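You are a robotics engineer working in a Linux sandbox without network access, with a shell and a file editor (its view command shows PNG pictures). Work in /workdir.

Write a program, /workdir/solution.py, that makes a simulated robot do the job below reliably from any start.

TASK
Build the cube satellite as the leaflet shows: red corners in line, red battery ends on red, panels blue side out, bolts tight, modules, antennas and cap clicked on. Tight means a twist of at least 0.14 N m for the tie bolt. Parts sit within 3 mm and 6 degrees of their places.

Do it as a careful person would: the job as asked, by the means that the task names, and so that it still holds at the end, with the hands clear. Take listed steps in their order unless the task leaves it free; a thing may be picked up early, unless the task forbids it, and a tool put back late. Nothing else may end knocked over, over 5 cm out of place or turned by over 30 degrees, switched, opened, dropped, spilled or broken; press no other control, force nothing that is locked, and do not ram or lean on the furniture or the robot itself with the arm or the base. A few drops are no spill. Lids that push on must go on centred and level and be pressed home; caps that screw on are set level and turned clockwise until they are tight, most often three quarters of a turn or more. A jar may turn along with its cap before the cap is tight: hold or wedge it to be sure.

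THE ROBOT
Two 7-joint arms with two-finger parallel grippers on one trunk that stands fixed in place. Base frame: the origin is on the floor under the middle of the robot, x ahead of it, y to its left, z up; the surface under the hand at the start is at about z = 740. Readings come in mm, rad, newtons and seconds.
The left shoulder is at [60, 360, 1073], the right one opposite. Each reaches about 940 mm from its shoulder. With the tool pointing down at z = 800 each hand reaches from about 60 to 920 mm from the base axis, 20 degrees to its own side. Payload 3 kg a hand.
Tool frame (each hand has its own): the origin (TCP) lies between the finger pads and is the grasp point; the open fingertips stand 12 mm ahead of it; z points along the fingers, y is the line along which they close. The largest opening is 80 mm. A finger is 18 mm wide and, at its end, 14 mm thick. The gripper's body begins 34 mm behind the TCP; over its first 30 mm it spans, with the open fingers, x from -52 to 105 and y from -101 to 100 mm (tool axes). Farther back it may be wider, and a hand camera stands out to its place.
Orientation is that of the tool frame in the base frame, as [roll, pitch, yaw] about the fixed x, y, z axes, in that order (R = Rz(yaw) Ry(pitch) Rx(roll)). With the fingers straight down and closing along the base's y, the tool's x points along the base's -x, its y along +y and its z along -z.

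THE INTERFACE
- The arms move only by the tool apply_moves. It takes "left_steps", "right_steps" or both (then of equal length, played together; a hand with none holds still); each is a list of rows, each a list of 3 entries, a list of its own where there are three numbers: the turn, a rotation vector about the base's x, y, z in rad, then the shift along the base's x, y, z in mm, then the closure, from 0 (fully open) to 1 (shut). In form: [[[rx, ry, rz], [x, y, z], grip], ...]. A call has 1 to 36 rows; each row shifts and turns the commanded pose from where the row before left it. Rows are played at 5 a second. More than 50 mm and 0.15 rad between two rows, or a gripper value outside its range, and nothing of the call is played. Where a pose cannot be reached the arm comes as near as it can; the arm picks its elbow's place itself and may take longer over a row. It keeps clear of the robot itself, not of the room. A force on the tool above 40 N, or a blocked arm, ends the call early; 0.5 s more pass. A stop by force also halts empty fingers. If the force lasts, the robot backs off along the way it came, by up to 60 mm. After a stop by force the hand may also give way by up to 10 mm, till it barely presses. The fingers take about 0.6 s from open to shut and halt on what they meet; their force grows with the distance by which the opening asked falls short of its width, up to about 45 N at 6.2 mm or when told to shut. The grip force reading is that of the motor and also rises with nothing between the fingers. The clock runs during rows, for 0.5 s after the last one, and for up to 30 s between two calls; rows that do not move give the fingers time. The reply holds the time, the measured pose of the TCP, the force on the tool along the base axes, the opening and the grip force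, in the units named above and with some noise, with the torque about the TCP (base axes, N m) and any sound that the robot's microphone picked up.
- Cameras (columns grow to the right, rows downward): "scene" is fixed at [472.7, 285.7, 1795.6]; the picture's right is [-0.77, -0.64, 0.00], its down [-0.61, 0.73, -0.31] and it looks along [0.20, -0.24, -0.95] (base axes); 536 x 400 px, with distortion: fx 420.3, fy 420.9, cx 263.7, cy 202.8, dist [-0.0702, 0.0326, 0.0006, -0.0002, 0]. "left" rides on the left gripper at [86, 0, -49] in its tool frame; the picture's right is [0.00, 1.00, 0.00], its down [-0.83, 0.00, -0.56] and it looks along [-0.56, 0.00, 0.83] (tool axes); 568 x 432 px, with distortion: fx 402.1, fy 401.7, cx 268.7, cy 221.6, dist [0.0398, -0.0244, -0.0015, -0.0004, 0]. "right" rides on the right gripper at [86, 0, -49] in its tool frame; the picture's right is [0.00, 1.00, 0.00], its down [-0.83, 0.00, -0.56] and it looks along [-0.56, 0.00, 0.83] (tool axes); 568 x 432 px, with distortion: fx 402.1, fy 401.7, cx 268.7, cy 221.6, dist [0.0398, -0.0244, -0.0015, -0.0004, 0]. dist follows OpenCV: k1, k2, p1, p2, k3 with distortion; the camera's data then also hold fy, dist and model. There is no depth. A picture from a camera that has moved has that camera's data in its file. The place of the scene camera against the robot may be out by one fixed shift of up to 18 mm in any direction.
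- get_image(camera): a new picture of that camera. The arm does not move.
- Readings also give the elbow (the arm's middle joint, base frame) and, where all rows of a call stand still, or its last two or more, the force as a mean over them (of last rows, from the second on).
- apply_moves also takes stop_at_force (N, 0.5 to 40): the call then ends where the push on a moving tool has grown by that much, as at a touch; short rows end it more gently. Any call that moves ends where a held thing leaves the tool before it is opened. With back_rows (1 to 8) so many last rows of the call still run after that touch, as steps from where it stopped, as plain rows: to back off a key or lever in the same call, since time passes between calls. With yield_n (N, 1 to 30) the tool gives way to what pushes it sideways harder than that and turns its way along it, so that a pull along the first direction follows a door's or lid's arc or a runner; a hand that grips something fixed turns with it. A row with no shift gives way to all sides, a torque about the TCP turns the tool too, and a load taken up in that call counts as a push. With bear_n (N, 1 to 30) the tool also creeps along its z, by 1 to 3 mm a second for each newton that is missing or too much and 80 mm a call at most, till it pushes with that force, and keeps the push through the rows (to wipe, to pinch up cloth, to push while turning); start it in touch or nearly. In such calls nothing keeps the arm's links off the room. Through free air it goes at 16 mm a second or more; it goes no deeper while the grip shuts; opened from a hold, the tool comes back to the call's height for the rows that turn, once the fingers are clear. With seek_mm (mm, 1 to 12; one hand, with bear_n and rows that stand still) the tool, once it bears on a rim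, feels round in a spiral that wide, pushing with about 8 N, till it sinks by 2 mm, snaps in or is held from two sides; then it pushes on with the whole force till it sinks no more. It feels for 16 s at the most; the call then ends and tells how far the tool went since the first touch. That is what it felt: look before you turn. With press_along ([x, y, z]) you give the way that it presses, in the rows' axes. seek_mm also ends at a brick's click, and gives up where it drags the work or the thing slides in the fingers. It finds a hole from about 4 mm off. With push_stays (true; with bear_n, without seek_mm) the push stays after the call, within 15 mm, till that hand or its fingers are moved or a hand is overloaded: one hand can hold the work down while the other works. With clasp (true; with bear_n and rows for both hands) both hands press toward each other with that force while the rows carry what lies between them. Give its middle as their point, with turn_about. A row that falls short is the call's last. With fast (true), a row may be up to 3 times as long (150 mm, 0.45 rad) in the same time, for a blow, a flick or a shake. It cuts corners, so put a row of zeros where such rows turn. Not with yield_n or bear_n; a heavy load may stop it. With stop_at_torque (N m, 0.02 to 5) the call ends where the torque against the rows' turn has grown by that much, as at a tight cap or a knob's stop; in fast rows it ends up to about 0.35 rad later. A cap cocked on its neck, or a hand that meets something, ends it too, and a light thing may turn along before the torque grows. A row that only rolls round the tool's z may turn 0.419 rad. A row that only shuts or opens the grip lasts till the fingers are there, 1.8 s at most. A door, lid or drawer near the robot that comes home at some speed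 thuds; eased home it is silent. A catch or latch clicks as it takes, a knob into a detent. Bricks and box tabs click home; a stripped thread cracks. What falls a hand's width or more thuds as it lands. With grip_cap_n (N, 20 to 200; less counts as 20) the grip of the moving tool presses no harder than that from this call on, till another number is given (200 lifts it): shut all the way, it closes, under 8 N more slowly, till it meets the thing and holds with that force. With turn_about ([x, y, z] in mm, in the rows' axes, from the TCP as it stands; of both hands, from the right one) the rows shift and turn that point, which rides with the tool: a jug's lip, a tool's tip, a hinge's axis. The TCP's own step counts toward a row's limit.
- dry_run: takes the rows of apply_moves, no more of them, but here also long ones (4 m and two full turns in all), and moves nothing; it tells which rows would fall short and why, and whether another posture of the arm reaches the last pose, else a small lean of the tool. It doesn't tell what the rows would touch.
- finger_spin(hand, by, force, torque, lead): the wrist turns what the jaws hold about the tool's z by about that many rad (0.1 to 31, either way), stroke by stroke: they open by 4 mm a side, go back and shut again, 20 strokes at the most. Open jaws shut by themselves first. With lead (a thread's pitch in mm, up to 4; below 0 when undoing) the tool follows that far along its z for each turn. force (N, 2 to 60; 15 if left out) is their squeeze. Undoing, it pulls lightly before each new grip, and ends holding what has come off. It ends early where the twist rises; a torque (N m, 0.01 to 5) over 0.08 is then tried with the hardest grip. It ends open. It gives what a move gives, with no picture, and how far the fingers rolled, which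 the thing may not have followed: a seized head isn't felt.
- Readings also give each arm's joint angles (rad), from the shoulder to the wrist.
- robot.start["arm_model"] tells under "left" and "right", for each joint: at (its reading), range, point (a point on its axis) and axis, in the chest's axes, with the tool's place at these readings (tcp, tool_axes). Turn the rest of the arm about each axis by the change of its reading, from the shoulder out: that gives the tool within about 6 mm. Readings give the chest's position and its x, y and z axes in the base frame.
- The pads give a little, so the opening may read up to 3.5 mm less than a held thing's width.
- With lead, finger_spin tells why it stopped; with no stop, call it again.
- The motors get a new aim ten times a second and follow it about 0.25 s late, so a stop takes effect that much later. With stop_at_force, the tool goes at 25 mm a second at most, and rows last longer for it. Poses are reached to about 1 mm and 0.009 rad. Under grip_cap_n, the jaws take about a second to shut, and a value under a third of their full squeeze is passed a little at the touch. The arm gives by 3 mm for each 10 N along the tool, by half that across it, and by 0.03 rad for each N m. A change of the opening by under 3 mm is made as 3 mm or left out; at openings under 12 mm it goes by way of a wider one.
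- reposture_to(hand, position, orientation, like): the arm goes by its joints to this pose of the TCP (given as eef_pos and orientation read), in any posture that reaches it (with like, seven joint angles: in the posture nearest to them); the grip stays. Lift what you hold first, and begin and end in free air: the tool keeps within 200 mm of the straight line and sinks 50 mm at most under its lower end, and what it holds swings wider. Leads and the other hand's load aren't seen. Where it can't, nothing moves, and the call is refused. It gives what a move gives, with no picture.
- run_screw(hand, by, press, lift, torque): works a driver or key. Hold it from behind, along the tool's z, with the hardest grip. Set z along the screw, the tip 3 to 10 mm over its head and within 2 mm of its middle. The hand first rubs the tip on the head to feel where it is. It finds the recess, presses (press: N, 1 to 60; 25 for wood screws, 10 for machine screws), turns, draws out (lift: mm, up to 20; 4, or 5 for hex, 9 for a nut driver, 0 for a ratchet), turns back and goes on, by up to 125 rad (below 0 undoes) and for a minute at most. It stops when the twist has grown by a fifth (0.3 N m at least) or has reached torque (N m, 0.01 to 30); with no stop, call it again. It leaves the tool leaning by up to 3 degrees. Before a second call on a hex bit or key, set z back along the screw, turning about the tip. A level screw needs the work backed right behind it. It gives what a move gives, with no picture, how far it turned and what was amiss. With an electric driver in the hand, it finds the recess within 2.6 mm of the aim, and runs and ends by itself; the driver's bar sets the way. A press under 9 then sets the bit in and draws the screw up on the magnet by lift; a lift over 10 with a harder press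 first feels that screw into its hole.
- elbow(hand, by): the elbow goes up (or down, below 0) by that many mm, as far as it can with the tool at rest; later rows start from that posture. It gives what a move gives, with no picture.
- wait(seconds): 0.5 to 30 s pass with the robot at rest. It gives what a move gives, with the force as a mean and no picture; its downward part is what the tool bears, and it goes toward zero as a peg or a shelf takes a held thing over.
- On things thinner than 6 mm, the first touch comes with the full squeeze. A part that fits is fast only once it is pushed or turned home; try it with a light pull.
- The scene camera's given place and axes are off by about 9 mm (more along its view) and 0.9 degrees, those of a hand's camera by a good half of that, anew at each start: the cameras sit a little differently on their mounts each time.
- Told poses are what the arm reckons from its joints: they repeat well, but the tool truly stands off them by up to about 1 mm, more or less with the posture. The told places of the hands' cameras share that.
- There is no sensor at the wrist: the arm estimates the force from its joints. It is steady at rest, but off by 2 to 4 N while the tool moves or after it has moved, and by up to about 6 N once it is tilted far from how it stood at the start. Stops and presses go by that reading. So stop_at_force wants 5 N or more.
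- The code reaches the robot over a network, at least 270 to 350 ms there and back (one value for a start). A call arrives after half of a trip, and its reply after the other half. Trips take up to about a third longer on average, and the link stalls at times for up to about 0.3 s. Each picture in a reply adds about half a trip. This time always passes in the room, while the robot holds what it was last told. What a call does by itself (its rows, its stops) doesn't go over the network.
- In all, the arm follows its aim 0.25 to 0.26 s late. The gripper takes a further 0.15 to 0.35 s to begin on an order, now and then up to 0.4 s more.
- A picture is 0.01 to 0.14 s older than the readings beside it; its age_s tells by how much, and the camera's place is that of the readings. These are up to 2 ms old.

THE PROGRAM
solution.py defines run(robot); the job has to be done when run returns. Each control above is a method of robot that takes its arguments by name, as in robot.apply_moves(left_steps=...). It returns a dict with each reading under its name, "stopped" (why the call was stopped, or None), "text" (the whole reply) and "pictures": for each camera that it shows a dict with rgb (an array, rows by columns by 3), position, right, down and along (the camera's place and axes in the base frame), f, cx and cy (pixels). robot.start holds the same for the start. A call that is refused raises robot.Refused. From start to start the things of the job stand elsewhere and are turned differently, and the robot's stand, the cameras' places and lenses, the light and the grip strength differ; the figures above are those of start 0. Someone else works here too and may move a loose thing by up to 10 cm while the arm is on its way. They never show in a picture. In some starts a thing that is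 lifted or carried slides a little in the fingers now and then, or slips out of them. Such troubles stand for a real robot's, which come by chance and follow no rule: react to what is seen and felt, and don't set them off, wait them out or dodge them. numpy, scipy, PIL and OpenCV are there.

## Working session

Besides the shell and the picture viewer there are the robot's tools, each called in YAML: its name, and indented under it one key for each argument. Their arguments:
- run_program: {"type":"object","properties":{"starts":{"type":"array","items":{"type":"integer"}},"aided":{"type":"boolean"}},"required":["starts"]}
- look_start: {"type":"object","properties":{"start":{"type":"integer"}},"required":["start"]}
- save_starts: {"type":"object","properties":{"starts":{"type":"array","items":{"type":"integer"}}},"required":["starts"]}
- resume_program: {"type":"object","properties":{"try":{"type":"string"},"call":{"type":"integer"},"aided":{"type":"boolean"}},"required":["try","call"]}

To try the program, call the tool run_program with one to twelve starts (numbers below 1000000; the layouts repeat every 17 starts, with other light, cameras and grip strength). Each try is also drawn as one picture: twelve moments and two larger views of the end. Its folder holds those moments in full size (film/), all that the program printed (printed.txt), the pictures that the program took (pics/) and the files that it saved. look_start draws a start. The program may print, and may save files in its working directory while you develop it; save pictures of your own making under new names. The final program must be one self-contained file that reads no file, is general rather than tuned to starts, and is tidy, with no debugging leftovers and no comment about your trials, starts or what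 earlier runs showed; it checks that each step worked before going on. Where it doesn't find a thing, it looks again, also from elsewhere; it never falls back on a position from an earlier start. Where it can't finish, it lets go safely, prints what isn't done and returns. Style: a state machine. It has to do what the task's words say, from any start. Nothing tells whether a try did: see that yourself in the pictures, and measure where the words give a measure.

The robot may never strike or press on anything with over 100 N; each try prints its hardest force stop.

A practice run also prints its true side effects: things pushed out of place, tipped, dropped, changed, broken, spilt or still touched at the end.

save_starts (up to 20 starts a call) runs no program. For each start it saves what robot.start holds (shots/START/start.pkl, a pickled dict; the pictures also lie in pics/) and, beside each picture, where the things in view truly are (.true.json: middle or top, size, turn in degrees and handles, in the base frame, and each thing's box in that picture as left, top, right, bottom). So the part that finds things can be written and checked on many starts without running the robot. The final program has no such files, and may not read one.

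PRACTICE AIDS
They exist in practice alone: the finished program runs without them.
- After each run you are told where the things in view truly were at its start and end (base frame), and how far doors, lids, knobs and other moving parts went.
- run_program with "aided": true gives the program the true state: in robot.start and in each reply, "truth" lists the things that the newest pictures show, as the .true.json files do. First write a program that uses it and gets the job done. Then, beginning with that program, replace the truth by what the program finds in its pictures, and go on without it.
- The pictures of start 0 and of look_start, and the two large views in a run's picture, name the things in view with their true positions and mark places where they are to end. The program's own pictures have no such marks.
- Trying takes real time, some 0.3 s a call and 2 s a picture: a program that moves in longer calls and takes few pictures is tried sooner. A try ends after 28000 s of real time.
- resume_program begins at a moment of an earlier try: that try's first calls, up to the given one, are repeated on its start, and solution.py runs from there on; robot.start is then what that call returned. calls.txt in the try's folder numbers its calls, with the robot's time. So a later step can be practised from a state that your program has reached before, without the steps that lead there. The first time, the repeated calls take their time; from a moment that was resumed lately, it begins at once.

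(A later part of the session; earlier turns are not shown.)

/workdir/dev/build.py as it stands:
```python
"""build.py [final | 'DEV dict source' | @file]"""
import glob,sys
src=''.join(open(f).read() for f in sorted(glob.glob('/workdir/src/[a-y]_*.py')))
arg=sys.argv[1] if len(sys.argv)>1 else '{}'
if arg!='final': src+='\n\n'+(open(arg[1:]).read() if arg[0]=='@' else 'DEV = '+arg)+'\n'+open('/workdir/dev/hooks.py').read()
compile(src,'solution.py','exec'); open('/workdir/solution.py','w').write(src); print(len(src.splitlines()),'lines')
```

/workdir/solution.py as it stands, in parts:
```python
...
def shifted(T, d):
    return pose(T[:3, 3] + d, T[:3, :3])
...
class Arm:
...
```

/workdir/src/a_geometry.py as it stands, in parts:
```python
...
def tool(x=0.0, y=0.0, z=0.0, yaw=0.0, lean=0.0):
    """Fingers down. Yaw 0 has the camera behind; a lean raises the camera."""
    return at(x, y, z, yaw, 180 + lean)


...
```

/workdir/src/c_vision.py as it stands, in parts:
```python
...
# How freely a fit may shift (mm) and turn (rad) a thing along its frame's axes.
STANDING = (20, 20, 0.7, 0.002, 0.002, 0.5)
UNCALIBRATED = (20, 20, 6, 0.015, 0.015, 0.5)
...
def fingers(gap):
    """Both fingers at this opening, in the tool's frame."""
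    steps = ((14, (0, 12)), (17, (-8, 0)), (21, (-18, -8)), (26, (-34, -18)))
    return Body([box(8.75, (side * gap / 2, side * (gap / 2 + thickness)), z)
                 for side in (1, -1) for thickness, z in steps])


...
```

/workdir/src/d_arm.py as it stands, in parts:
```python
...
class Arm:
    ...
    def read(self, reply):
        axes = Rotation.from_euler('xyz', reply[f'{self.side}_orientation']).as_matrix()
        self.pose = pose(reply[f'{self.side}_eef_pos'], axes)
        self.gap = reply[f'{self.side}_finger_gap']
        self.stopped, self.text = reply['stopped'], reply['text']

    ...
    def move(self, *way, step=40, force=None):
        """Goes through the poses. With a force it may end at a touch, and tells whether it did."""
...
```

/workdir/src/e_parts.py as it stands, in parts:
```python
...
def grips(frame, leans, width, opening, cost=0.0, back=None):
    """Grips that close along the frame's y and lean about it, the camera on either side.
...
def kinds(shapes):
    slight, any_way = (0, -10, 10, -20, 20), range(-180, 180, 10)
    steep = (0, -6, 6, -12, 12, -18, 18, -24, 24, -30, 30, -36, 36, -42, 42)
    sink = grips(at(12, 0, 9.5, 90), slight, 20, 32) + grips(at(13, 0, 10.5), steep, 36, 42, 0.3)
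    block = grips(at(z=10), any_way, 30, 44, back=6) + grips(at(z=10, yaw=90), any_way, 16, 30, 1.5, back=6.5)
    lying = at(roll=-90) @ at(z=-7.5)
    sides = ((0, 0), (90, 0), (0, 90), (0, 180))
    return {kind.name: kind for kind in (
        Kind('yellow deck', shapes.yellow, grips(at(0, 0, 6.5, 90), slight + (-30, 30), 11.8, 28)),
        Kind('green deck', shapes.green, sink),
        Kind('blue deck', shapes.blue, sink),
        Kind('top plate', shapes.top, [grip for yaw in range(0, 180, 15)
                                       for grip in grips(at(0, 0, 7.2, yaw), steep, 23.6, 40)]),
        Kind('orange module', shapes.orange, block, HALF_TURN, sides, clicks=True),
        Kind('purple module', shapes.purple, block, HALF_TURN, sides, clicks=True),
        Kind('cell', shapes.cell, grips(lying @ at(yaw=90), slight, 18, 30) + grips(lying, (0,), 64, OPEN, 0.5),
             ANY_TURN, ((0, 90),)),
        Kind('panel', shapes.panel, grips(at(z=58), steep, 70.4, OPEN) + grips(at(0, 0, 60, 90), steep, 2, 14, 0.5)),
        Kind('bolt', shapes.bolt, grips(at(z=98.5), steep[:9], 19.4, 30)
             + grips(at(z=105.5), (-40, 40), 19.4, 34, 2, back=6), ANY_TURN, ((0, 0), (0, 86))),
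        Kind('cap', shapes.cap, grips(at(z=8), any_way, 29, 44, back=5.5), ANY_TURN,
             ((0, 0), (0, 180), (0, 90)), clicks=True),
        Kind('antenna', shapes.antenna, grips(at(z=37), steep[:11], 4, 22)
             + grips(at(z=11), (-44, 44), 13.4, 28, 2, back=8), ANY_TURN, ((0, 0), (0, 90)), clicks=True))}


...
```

View /workdir/start0/pics/000_scene.png

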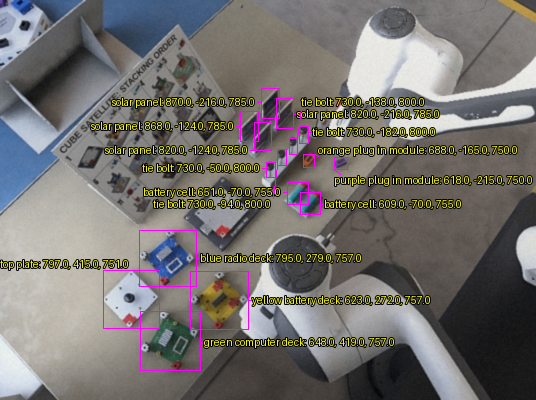

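```bash
cd /workdir; ls runs; for d in runs/0{16,17,18,19,20,21}*; do echo $d $(ls $d/pics | wc -l); done; ls runs/021_start3 runs/021_start3/film; cat dev/arm0.py | head -40
```

```text
002_start1
003_start0
004_start0
005_start0
006_start0
007_start0
008_start0
009_start0
010_start0
011_start0
012_start0
012_start1
012_start2
012_start3
012_start4
012_start5
013_start0
013_start1
013_start2
013_start3
013_start4
013_start5
013_start6
013_start7
014_start0
014_start1
014_start2
014_start4
015_start0
015_start1
015_start2
015_start4
016_start3
017_start3
018_start3
019_start3
020_start3
021_start3
runs/016_start3 54
runs/017_start3 28
runs/018_start3 76
runs/019_start3 6
runs/020_start3 6
runs/021_start3 6
runs/021_start3:
calls.txt
film
film.png
out.txt
pics
printed.txt
solution.py

runs/021_start3/film:
00_0s.png
01_0s.png
02_0s.png
03_0s.png
04_0s.png
05_0s.png
06_5s.png
07_5s.png
08_5s.png
09_5s.png
10_5s.png
11_5s.png
import pickle, time
import numpy as np, cv2
from scipy.spatial.transform import Rotation

UP = np.array([0.0, 0.0, 1.0])
DOWN = np.diag([-1.0, 1.0, -1.0])
SHOULDER = {'left': np.array([60.0, 360, 1073]), 'right': np.array([60.0, -360, 1073])}
CAM = np.array([86.0, 0, -49]); ALONG = np.array([-0.5624, 0, 0.8269])
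norm = np.linalg.norm
def rot(v): return Rotation.from_rotvec(v).as_matrix()
def rotvec(R): return Rotation.from_matrix(R).as_rotvec()
def pose(p=(0, 0, 0), R=np.eye(3)):
    T = np.eye(4); T[:3, :3] = R; T[:3, 3] = p; return T
def flat(x, y, z, deg=0.0): return pose((x, y, z), rot(UP * np.radians(deg)))
def shifted(T, d):
    return pose(T[:3, 3] + d, T[:3, :3])
def hand(p, yaw=0.0, pitch=0.0, roll=0.0):
    return pose(p, rot(UP * np.radians(yaw)) @ rot([np.radians(roll), 0, 0]) @ rot([0, np.radians(pitch), 0]) @ DOWN)
inv = np.linalg.inv

class Arm:
    def __init__(s, robot, name):
        s.robot, s.name = robot, name
        s.read(robot.start)
        s.grip = 0.0 if s.reply[name + '_gripper_force'] < 3 else 1.0
        if s.grip == 0: s.grip = float(np.clip(1 - s.gap / 80, 0, 1))
    def read(s, r):
        s.reply = r
        s.T = pose(r[s.name + '_eef_pos'], Rotation.from_euler('xyz', r[s.name + '_orientation']).as_matrix())
        s.gap = r[s.name + '_finger_gap']; s.force = np.array(r[s.name + '_contact_force'])
        return r
    @property
    def p(s): return s.T[:3, 3].copy()
    def split(s, T):
        z = T[:3, 2]; axis = np.cross(-UP, z)
        lean = axis / max(norm(axis), 1e-9) * np.arctan2(norm(axis), -z[2])
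        U = rot(-lean) @ T[:3, :3] @ DOWN
        d = T[:3, 3] - 207 * z - SHOULDER[s.name]
        mid = np.arctan2(d[1], d[0]) + (-0.785 if s.name == 'left' else 0.785)
        return mid + (np.arctan2(U[1, 0], U[0, 0]) - mid + np.pi) % (2 * np.pi) - np.pi, lean
```

View /workdir/start0/pics/000_left.png

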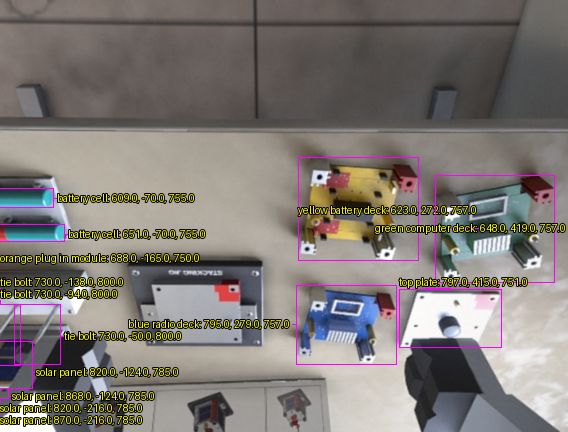

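```bash
cd /workdir; cat > dev/x9.py <<'EOF'
def run(robot):
    arm = Arm(robot, 'left'); arm.opening = 0
    for yaw, depths in ((90, (4, 8, 12, 16, 20, 25, 30, 38)), (0, (6, 18, 30))):
        arm.move(tool(495, 150, 830, yaw))
        res = []
        for d in depths:
            arm.move(tool(500, 150, 752 - d, yaw), step=20)
            t = arm.move(tool(545, 150, 752 - d, yaw), step=1.5, force=6)
            r = robot.wait(seconds=0.5)
            res.append((d, t, round(r['left_eef_pos'][0], 1), round(r['left_contact_force'][0], 1)))
            arm.move(shifted(arm.aim, -10 * X))
        print(yaw, res)
        arm.move(tool(495, 150, 830, yaw))
EOF
cat src/[a-d]_*.py dev/x9.py > solution.py
```

```text
(no output)
```

run_program:
  starts: [3]
  aided: true

```text
start 3: the program ran to its end; ended at 104 s after 48 calls; force stops 0; side effects: none; picture: runs/022_start3/film.png
truly, at the start (base frame, mm): yellow battery deck middle [619.0, 250.0, 757.0], turned -80.0 degrees; green computer deck middle [643.0, 448.0, 757.0], turned -103.0 degrees; blue radio deck middle [807.0, 290.0, 757.0], turned -111.0 degrees; top plate middle [801.0, 467.0, 751.0], turned -106.0 degrees; battery cell middle [609.0, -70.0, 755.0], turned -90.0 degrees; battery cell middle [651.0, -69.0, 755.0], turned -92.0 degrees; solar panel middle [820.0, -124.0, 785.0], turned -90.0 degrees; solar panel middle [820.0, -216.0, 785.0], turned -90.0 degrees; solar panel middle [868.0, -124.0, 785.0], turned -90.0 degrees; solar panel middle [870.0, -216.0, 785.0], turned -90.0 degrees; orange plug in module middle [654.0, -171.0, 750.0], turned -62.0 degrees; purple plug in module middle [598.0, -179.0, 750.0], turned -87.0 degrees; tie bolt middle [730.0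, -50.0, 800.0], turned -90.0 degrees; tie bolt middle [730.0, -94.0, 800.0], turned -90.0 degrees; tie bolt middle [730.0, -138.0, 800.0], turned -90.0 degrees; tie bolt middle [730.0, -182.0, 800.0], turned -90.0 degrees
truly, at the end (base frame, mm): yellow battery deck middle [619.0, 250.0, 757.0], turned -80.0 degrees; green computer deck middle [643.0, 448.0, 757.0], turned -103.0 degrees; blue radio deck middle [807.0, 290.0, 757.0], turned -111.0 degrees; top plate middle [801.0, 467.0, 751.0], turned -106.0 degrees; battery cell middle [609.0, -70.0, 755.0], turned -90.0 degrees; battery cell middle [651.0, -69.0, 755.0], turned -92.0 degrees; solar panel middle [820.0, -124.0, 785.0], turned -90.0 degrees; solar panel middle [820.0, -216.0, 785.0], turned -90.0 degrees; solar panel middle [868.0, -124.0, 785.0], turned -90.0 degrees; solar panel middle [870.0, -216.0, 785.0], turned -90.0 degrees; orange plug in module middle [654.0, -171.0, 750.0], turned -62.0 degrees; purple plug in module middle [598.0, -179.0, 750.0], turned -87.0 degrees; tie bolt middle [730.0, -50.0, 800.0], turned -90.0 degrees; tie bolt middle [730.0, -94.0, 800.0], turned -90.0 degrees; tie bolt middle [730.0, -138.0, 800.0], turned -90.0 degrees; tie bolt middle [730.0, -182.0, 800.0], turned -90.0 degrees
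90 [(4, True, 527.1, -0.7), (8, True, 526.9, -1.4), (12, True, 526.9, 0.3), (16, True, 526.9, -1.7), (20, True, 524.4, 0.3), (25, True, 521.6, -1.3), (30, True, 518.9, -0.6), (38, True, 516.2, -0.5)]
0 [(6, True, 531.3, 1.1), (18, True, 531.5, -1.5), (30, True, 530.3, 0.4)]
```

```bash
cd /workdir; python3 - <<'EOF'
import re
def sub(f,a,b):
    s=open(f).read(); assert s.count(a)==1,(f,a,s.count(a)); open(f,'w').write(s.replace(a,b))
sub('src/c_vision.py',"steps = ((14, (0, 12)), (17, (-8, 0)), (21, (-18, -8)), (26, (-34, -18)))","steps = ((14, (-5, 12)), (16.4, (-9, -5)), (20, (-15, -9)), (26, (-34, -15)))")
sub('src/c_vision.py',"STANDING = (20, 20, 0.7, 0.002, 0.002, 0.5)","STANDING = (20, 20, 0.4, 0.002, 0.002, 0.5)")
sub('src/e_parts.py',"slight, any_way = (0, -10, 10, -20, 20), range(-180, 180, 10)","slight, any_way = (0, -10, 10, -20, 20), [*range(-180, 180, 10), -25, 25, -35, 35]")
sub('src/e_parts.py',"grips(at(13, 0, 10.5), steep, 36, 42, 0.3)","grips(at(13, 0, 12), steep, 36, 40, 0.3)")
sub('src/e_parts.py',"grips(at(z=58), steep, 70.4, OPEN)","grips(at(z=71), steep, 70.4, 77, back=0)")
EOF
cat > dev/sub.py <<'EOF'
def sub(f,a,b):
    f='/workdir/'+f if not f.startswith('/') else f
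    s=open(f).read(); assert s.count(a)==1,(f,a,s.count(a)); open(f,'w').write(s.replace(a,b))
EOF
(timeout 550 python3 dev/mock.py 0 > tmp/m0.txt 2>&1 &  timeout 550 python3 dev/mock.py 3 > tmp/m3.txt 2>&1; wait); cat tmp/m0.txt tmp/m3.txt; grep -E "plan|MISHAP|@@" tmp/mock/0_0/out.txt | cut -c1-200
```

```text
The satellite is built.
t1057 rt37 blocked  | mishaps None
0 0 undone [] []
The satellite is built.
t1059 rt36 blocked  | mishaps None
3 3 undone [] []
  plan yellow deck (623.1 272.0 739.9 y-5.0 t0.0) left cost 0.3 w 11.8 pick (623.1 272.0 758.4 y-95 l-0) put (770.0 100.0 780.6 y-90 l0) to (770.0 100.0 762.1 y-0.0 t0.0) FINAL
  plan cell (608.8 -70.3 755.8 y-0.0 t90.1) left cost 2.1 w 18 pick (608.8 -70.3 760.3 y-90 l0) put (801.1 100.0 788.0 y-90 l-0) to (799.6 100.0 774.0 y0.0 t90.0) FINAL
  plan cell (650.8 -70.3 755.7 y-0.0 t90.1) left cost 4.3 w 64 pick (650.8 -70.3 760.2 y-0 l-0) put (608.8 -70.3 760.3 y-0 l0) to (608.8 -70.3 755.8 y-0.0 t90.1) RELAY
  plan cell (608.9 -69.7 755.0 y0.1 t90.1) left cost 1.8 w 18 pick (608.9 -69.8 759.5 y-90 l0) put (739.1 100.0 788.1 y-90 l0) to (740.6 100.0 774.1 y-0.0 t90.0) FINAL
  plan green deck (648.1 419.0 740.0 y13.0 t0.1) left cost 0.3 w 20 pick (659.8 421.7 761.5 y-77 l0) put (782.1 100.0 811.5 y-90 l0) to (770.1 100.0 790.0 y-0.0 t0.0) FINAL
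  plan orange module (688.5 -165.0 739.3 y-176.9 t0.3) left cost 2.8 w 30 pick (684.4 -165.3 757.9 y3 l-25) put (740.3 100.3 814.2 y-0 l-25) to (744.3 100.3 793.6 y-0.0 t0.0) FINAL
  plan blue deck (794.1 278.5 741.1 y-8.0 t0.2) left cost 0.3 w 36 pick (807.0 276.8 765.1 y-8 l-0) put (783.3 100.4 842.1 y-0 l-0) to (770.3 100.4 818.1 y-0.0 t0.0) FINAL
  plan purple module (618.2 -215.1 739.0 y157.0 t0.0) left cost 0.6 w 30 pick (616.7 -214.5 758.4 y-23 l-10) put (742.6 100.5 843.0 y-0 l-10) to (744.3 100.5 821.6 y-0.0 t0.0) FINAL
  plan panel (819.9 -216.2 743.8 y-0.2 t0.3) right cost 9.6 w 70.4 pick (819.9 -216.3 818.3 y-0 l6) put (819.2 -216.3 818.3 y180 l6) to (819.9 -216.2 743.8 y179.8 t0.3) RELAY
  plan panel (820.0 -216.1 743.9 y179.9 t0.2) right cost 5.3 w 70.4 pick (817.7 -216.2 817.8 y-0 l-36) put (814.6 100.4 871.9 y-0 l-36) to (816.7 100.4 762.1 y180.0 t0.0) FINAL
  plan panel (867.9 -216.3 744.1 y-0.2 t0.3) right cost 7.4 w 70.4 pick (866.8 -216.4 818.5 y180 l12) put (819.0 -216.1 818.4 y180 l12) to (820.1 -216.0 743.9 y-0.2 t0.3) RELAY
  plan panel (820.2 -216.0 744.0 y-0.1 t0.2) right cost 4.0 w 2 pick (820.0 -218.2 818.8 y-90 l36) put (768.2 146.9 872.9 y180 l36) to (770.2 146.9 762.0 y-90.0 t0.0) FINAL
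  plan panel (868.2 -124.3 744.2 y-0.2 t0.3) right cost 2.7 w 70.4 pick (866.4 -124.4 818.4 y180 l24) put (770.2 52.6 872.2 y-90 l24) to (770.1 54.0 762.1 y90.0 t0.0) FINAL
  plan panel (820.2 -124.2 744.0 y-0.2 t0.3) right cost 0.9 w 70.4 pick (819.1 -124.3 818.4 y180 l12) put (723.2 100.5 872.5 y180 l12) to (723.9 100.5 762.1 y-0.0 t0.0) FINAL
  plan top plate (796.6 414.9 740.5 y-0.9 t0.1) left cost 0.3 w 23.6 pick (796.7 414.9 759.7 y-1 l0) put (770.3 100.4 865.3 y-0 l0) to (770.3 100.4 846.1 y-0.0 t0.0) FINAL
  plan bolt (729.8 -49.4 744.2 y-179.9 t0.2) left cost 0.4 w 19.4 pick (730.3 -49.3 855.5 y60 l6) put (812.9 143.4 888.4 y-135 l6) to (813.2 143.6 757.0 y-0.0 t0.0) FINAL
  plan bolt (729.9 -93.4 744.1 y-179.9 t0.2) left cost 0.7 w 19.4 pick (729.5 -93.6 856.1 y0 l-12) put (812.4 57.5 889.1 y-0 l-12) to (813.1 57.5 757.0 y-0.0 t0.0) FINAL
  plan bolt (730.1 -181.4 743.9 y-179.9 t0.2) right cost 0.7 w 19.4 pick (730.8 -181.6 855.2 y0 l6) put (726.9 57.4 888.4 y-150 l6) to (727.2 57.6 757.0 y-0.0 t0.0) FINAL
  plan bolt (730.0 -137.4 744.0 y-179.9 t0.2) right cost 1.0 w 19.4 pick (731.4 -137.6 856.6 y0 l18) put (726.3 143.1 889.5 y-150 l18) to (727.2 143.6 756.9 y-0.0 t0.0) FINAL
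  plan cap (725.0 -366.1 740.1 y-91.4 t0.2) right cost 1.5 w 29 pick (727.6 -367.7 756.6 y-31 l20) put (767.5 99.1 870.5 y-150 l20) to (770.2 100.6 854.1 y0.0 t0.0) FINAL
  plan antenna (730.2 -285.3 743.9 y0.4 t0.3) right cost 2.3 w 4 pick (731.8 -286.0 795.7 y-15 l30) put (805.7 99.7 903.9 y-150 l30) to (807.2 100.6 852.1 y0.0 t0.0) FINAL
  plan antenna (729.9 -245.3 744.1 y0.4 t0.3) right cost 0.6 w 4 pick (730.6 -245.5 794.7 y0 l12) put (732.6 100.3 902.7 y-150 l12) to (733.2 100.6 852.1 y-0.0 t0.0) FINAL
```

```bash
cd /workdir; python3 dev/build.py '{}'; (for l in 1 2 4 5 6 7 8 9 10 11 12 13 14 15 16; do timeout 900 python3 dev/mock.py $l; done > tmp/mock_all.txt 2>&1 &)
```

```text
1740 lines
```

run_program:
  starts: [3,5,6]
  aided: true

```text
start 3: the program ran to its end; ended at 280 s after 142 calls; force stops 0; side effects: none; picture: runs/023_start3/film.png
truly, at the start (base frame, mm): yellow battery deck middle [619.0, 250.0, 757.0], turned -80.0 degrees; green computer deck middle [643.0, 448.0, 757.0], turned -103.0 degrees; blue radio deck middle [807.0, 290.0, 757.0], turned -111.0 degrees; top plate middle [801.0, 467.0, 751.0], turned -106.0 degrees; battery cell middle [609.0, -70.0, 755.0], turned -90.0 degrees; battery cell middle [651.0, -69.0, 755.0], turned -92.0 degrees; solar panel middle [820.0, -124.0, 785.0], turned -90.0 degrees; solar panel middle [820.0, -216.0, 785.0], turned -90.0 degrees; solar panel middle [868.0, -124.0, 785.0], turned -90.0 degrees; solar panel middle [870.0, -216.0, 785.0], turned -90.0 degrees; orange plug in module middle [654.0, -171.0, 750.0], turned -62.0 degrees; purple plug in module middle [598.0, -179.0, 750.0], turned -87.0 degrees; tie bolt middle [730.0, -50.0, 800.0],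 turned -90.0 degrees; tie bolt middle [730.0, -94.0, 800.0], turned -90.0 degrees; tie bolt middle [730.0, -138.0, 800.0], turned -90.0 degrees; tie bolt middle [730.0, -182.0, 800.0], turned -90.0 degrees
truly, at the end (base frame, mm): yellow battery deck middle [770.0, 100.0, 779.0], turned -90.0 degrees; green computer deck middle [770.0, 99.0, 807.0], turned -90.0 degrees; blue radio deck middle [807.0, 290.0, 757.0], turned -111.0 degrees; top plate middle [801.0, 467.0, 751.0], turned -106.0 degrees; battery cell middle [799.0, 100.0, 774.0], turned -90.0 degrees; battery cell middle [741.0, 99.0, 774.0], turned -90.0 degrees; solar panel middle [820.0, -124.0, 785.0], turned -90.0 degrees; solar panel middle [820.0, -216.0, 785.0], turned -90.0 degrees; solar panel middle [868.0, -124.0, 785.0], turned -90.0 degrees; solar panel middle [870.0, -216.0, 785.0], turned -90.0 degrees; orange plug in module middle [659.0, 7.0, 750.0], turned -89.0 degrees; purple plug in module middle [598.0, -179.0, 750.0], turned -87.0 degrees; tie bolt middle [730.0, -50.0, 800.0], turned -90.0 degrees; tie bolt middle [730.0, -94.0, 800.0], turned -90.0 degrees; tie bolt middle [730.0, -138.0, 800.0], turned -90.0 degrees; tie bolt middle [730.0, -182.0, 800.0], turned -90.0 degrees
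Stopped: the orange module is not where it was
Not done: orange module, blue deck, purple module, panel, panel, panel, panel, top plate, bolt, bolt, bolt, bolt, cap, antenna, antenna
t280 rt261 blocked  | mishaps ['orange module:the orange module is not where it was']

start 5: the program ran to its end; ended at 479 s after 226 calls; force stops 3, the hardest at 55 N; side effects: none; picture: runs/023_start5/film.png
truly, at the start (base frame, mm): yellow battery deck middle [623.0, 253.0, 757.0], turned -91.0 degrees; green computer deck middle [632.0, 434.0, 757.0], turned -118.0 degrees; blue radio deck middle [750.0, 274.0, 757.0], turned -92.0 degrees; top plate middle [792.0, 446.0, 751.0], turned -89.0 degrees; battery cell middle [609.0, -70.0, 755.0], turned -90.0 degrees; battery cell middle [651.0, -70.0, 755.0], turned -90.0 degrees; solar panel middle [820.0, -124.0, 785.0], turned -90.0 degrees; solar panel middle [820.0, -216.0, 785.0], turned -90.0 degrees; solar panel middle [868.0, -124.0, 785.0], turned -90.0 degrees; solar panel middle [870.0, -216.0, 785.0], turned -90.0 degrees; orange plug in module middle [685.0, -216.0, 750.0], turned -101.0 degrees; purple plug in module middle [656.0, -147.0, 750.0], turned -118.0 degrees; tie bolt middle [730.0, -50.0, 800.0], turned -90.0 degrees; tie bolt middle [730.0, -94.0, 800.0], turned -90.0 degrees; tie bolt middle [730.0, -138.0, 800.0], turned -90.0 degrees; tie bolt middle [730.0, -182.0, 800.0], turned -90.0 degrees
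truly, at the end (base frame, mm): yellow battery deck middle [770.0, 100.0, 779.0], turned -90.0 degrees; green computer deck middle [632.0, 434.0, 757.0], turned -118.0 degrees; blue radio deck middle [750.0, 274.0, 757.0], turned -92.0 degrees; top plate middle [792.0, 446.0, 751.0], turned -89.0 degrees; battery cell middle [800.0, 100.0, 774.0], turned -90.0 degrees; battery cell middle [651.0, -70.0, 755.0], turned -90.0 degrees; solar panel middle [820.0, -124.0, 785.0], turned -90.0 degrees; solar panel middle [820.0, -216.0, 785.0], turned -90.0 degrees; solar panel middle [868.0, -124.0, 785.0], turned -90.0 degrees; solar panel middle [870.0, -216.0, 785.0], turned -90.0 degrees; orange plug in module middle [685.0, -216.0, 750.0], turned -101.0 degrees; purple plug in module middle [656.0, -147.0, 750.0], turned -118.0 degrees; tie bolt middle [730.0, -50.0, 800.0], turned -90.0 degrees; tie bolt middle [730.0, -94.0, 800.0], turned -90.0 degrees; tie bolt middle [730.0, -138.0, 800.0], turned -90.0 degrees; tie bolt middle [730.0, -182.0, 800.0], turned -90.0 degrees
While letting go: stopped in row 4 (left hand): the force on the tool passed its limit at 55 N (the readings are from after the stop); the commanded pose is now the measured one
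Stopped: the fingers missed the cell
The left arm did not get back: stopped in row 2 (left hand): the force on the tool passed its limit at 40 N (the readings are from after the stop); the commanded pose is now the measured one
Not done: cell, green deck, orange module, blue deck, purple module, panel, panel, panel, panel, top plate, bolt, bolt, bolt, bolt, cap, antenna, antenna
t479 rt408 blocked  | mishaps [':the jig shows in too few views', ':the jig shows in too few views', 'cell:the fingers missed the cell', 'cell:the fingers missed the cell', 'cell:the fingers missed the cell', 'cell:the fingers missed the cell', 'cell:the fingers missed the cell', 'cell:the fingers missed the cell', 'cell:the fingers missed the cell', 'cell:the fingers missed the cell', 'cell:the fingers missed the cell']

start 6: the program ran to its end; ended at 483 s after 244 calls; force stops 0; side effects: cs crystal is still touched; picture: runs/023_start6/film.png
truly, at the start (base frame, mm): yellow battery deck middle [648.0, 261.0, 757.0], turned -115.0 degrees; green computer deck middle [645.0, 460.0, 757.0], turned -102.0 degrees; blue radio deck middle [804.0, 275.0, 757.0], turned -105.0 degrees; top plate middle [802.0, 457.0, 751.0], turned -112.0 degrees; battery cell middle [609.0, -70.0, 755.0], turned -90.0 degrees; battery cell middle [651.0, -70.0, 755.0], turned -90.0 degrees; solar panel middle [820.0, -124.0, 785.0], turned -90.0 degrees; solar panel middle [820.0, -216.0, 785.0], turned -90.0 degrees; solar panel middle [868.0, -124.0, 785.0], turned -90.0 degrees; solar panel middle [870.0, -216.0, 785.0], turned -90.0 degrees; orange plug in module middle [618.0, -161.0, 750.0], turned -110.0 degrees; purple plug in module middle [668.0, -262.0, 750.0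], turned -78.0 degrees; tie bolt middle [730.0, -50.0, 800.0], turned -90.0 degrees; tie bolt middle [730.0, -94.0, 800.0], turned -90.0 degrees; tie bolt middle [730.0, -138.0, 800.0], turned -90.0 degrees; tie bolt middle [730.0, -182.0, 800.0], turned -90.0 degrees
truly, at the end (base frame, mm): yellow battery deck middle [770.0, 100.0, 779.0], turned -90.0 degrees; green computer deck middle [770.0, 100.0, 807.0], turned -90.0 degrees; blue radio deck middle [770.0, 100.0, 835.0], turned -90.0 degrees; top plate middle [802.0, 457.0, 751.0], turned -112.0 degrees; battery cell middle [799.0, 100.0, 774.0], turned -89.0 degrees; solar panel middle [820.0, -124.0, 785.0], turned -90.0 degrees; solar panel middle [820.0, -216.0, 785.0], turned -90.0 degrees; solar panel middle [868.0, -124.0, 785.0], turned -90.0 degrees; solar panel middle [870.0, -216.0, 785.0], turned -90.0 degrees; purple plug in module middle [396.0, -520.0, 998.0], turned -90.0 degrees; tie bolt middle [730.0, -50.0, 800.0], turned -90.0 degrees; tie bolt middle [730.0, -94.0, 800.0], turned -90.0 degrees; tie bolt middle [730.0, -138.0, 800.0], turned -90.0 degrees; tie bolt middle [730.0, -182.0, 800.0], turned -90.0 degrees; whip antenna middle [730.0, -245.0, 783.0], turned -90.0 degrees; whip antenna middle [730.0, -285.0, 783.0], turned -90.0 degrees
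While letting go: the hand did not arrive
Stopped: the fingers met something above the blue deck
Not done: purple module, panel, panel, panel, panel, top plate, bolt, bolt, bolt, bolt, cap, antenna, antenna
t483 rt496 blocked cell | mishaps [':the jig shows in too few views', ':the jig shows in too few views', 'cell:the hand did not arrive', 'blue deck:the fingers met something above the blue deck']
```

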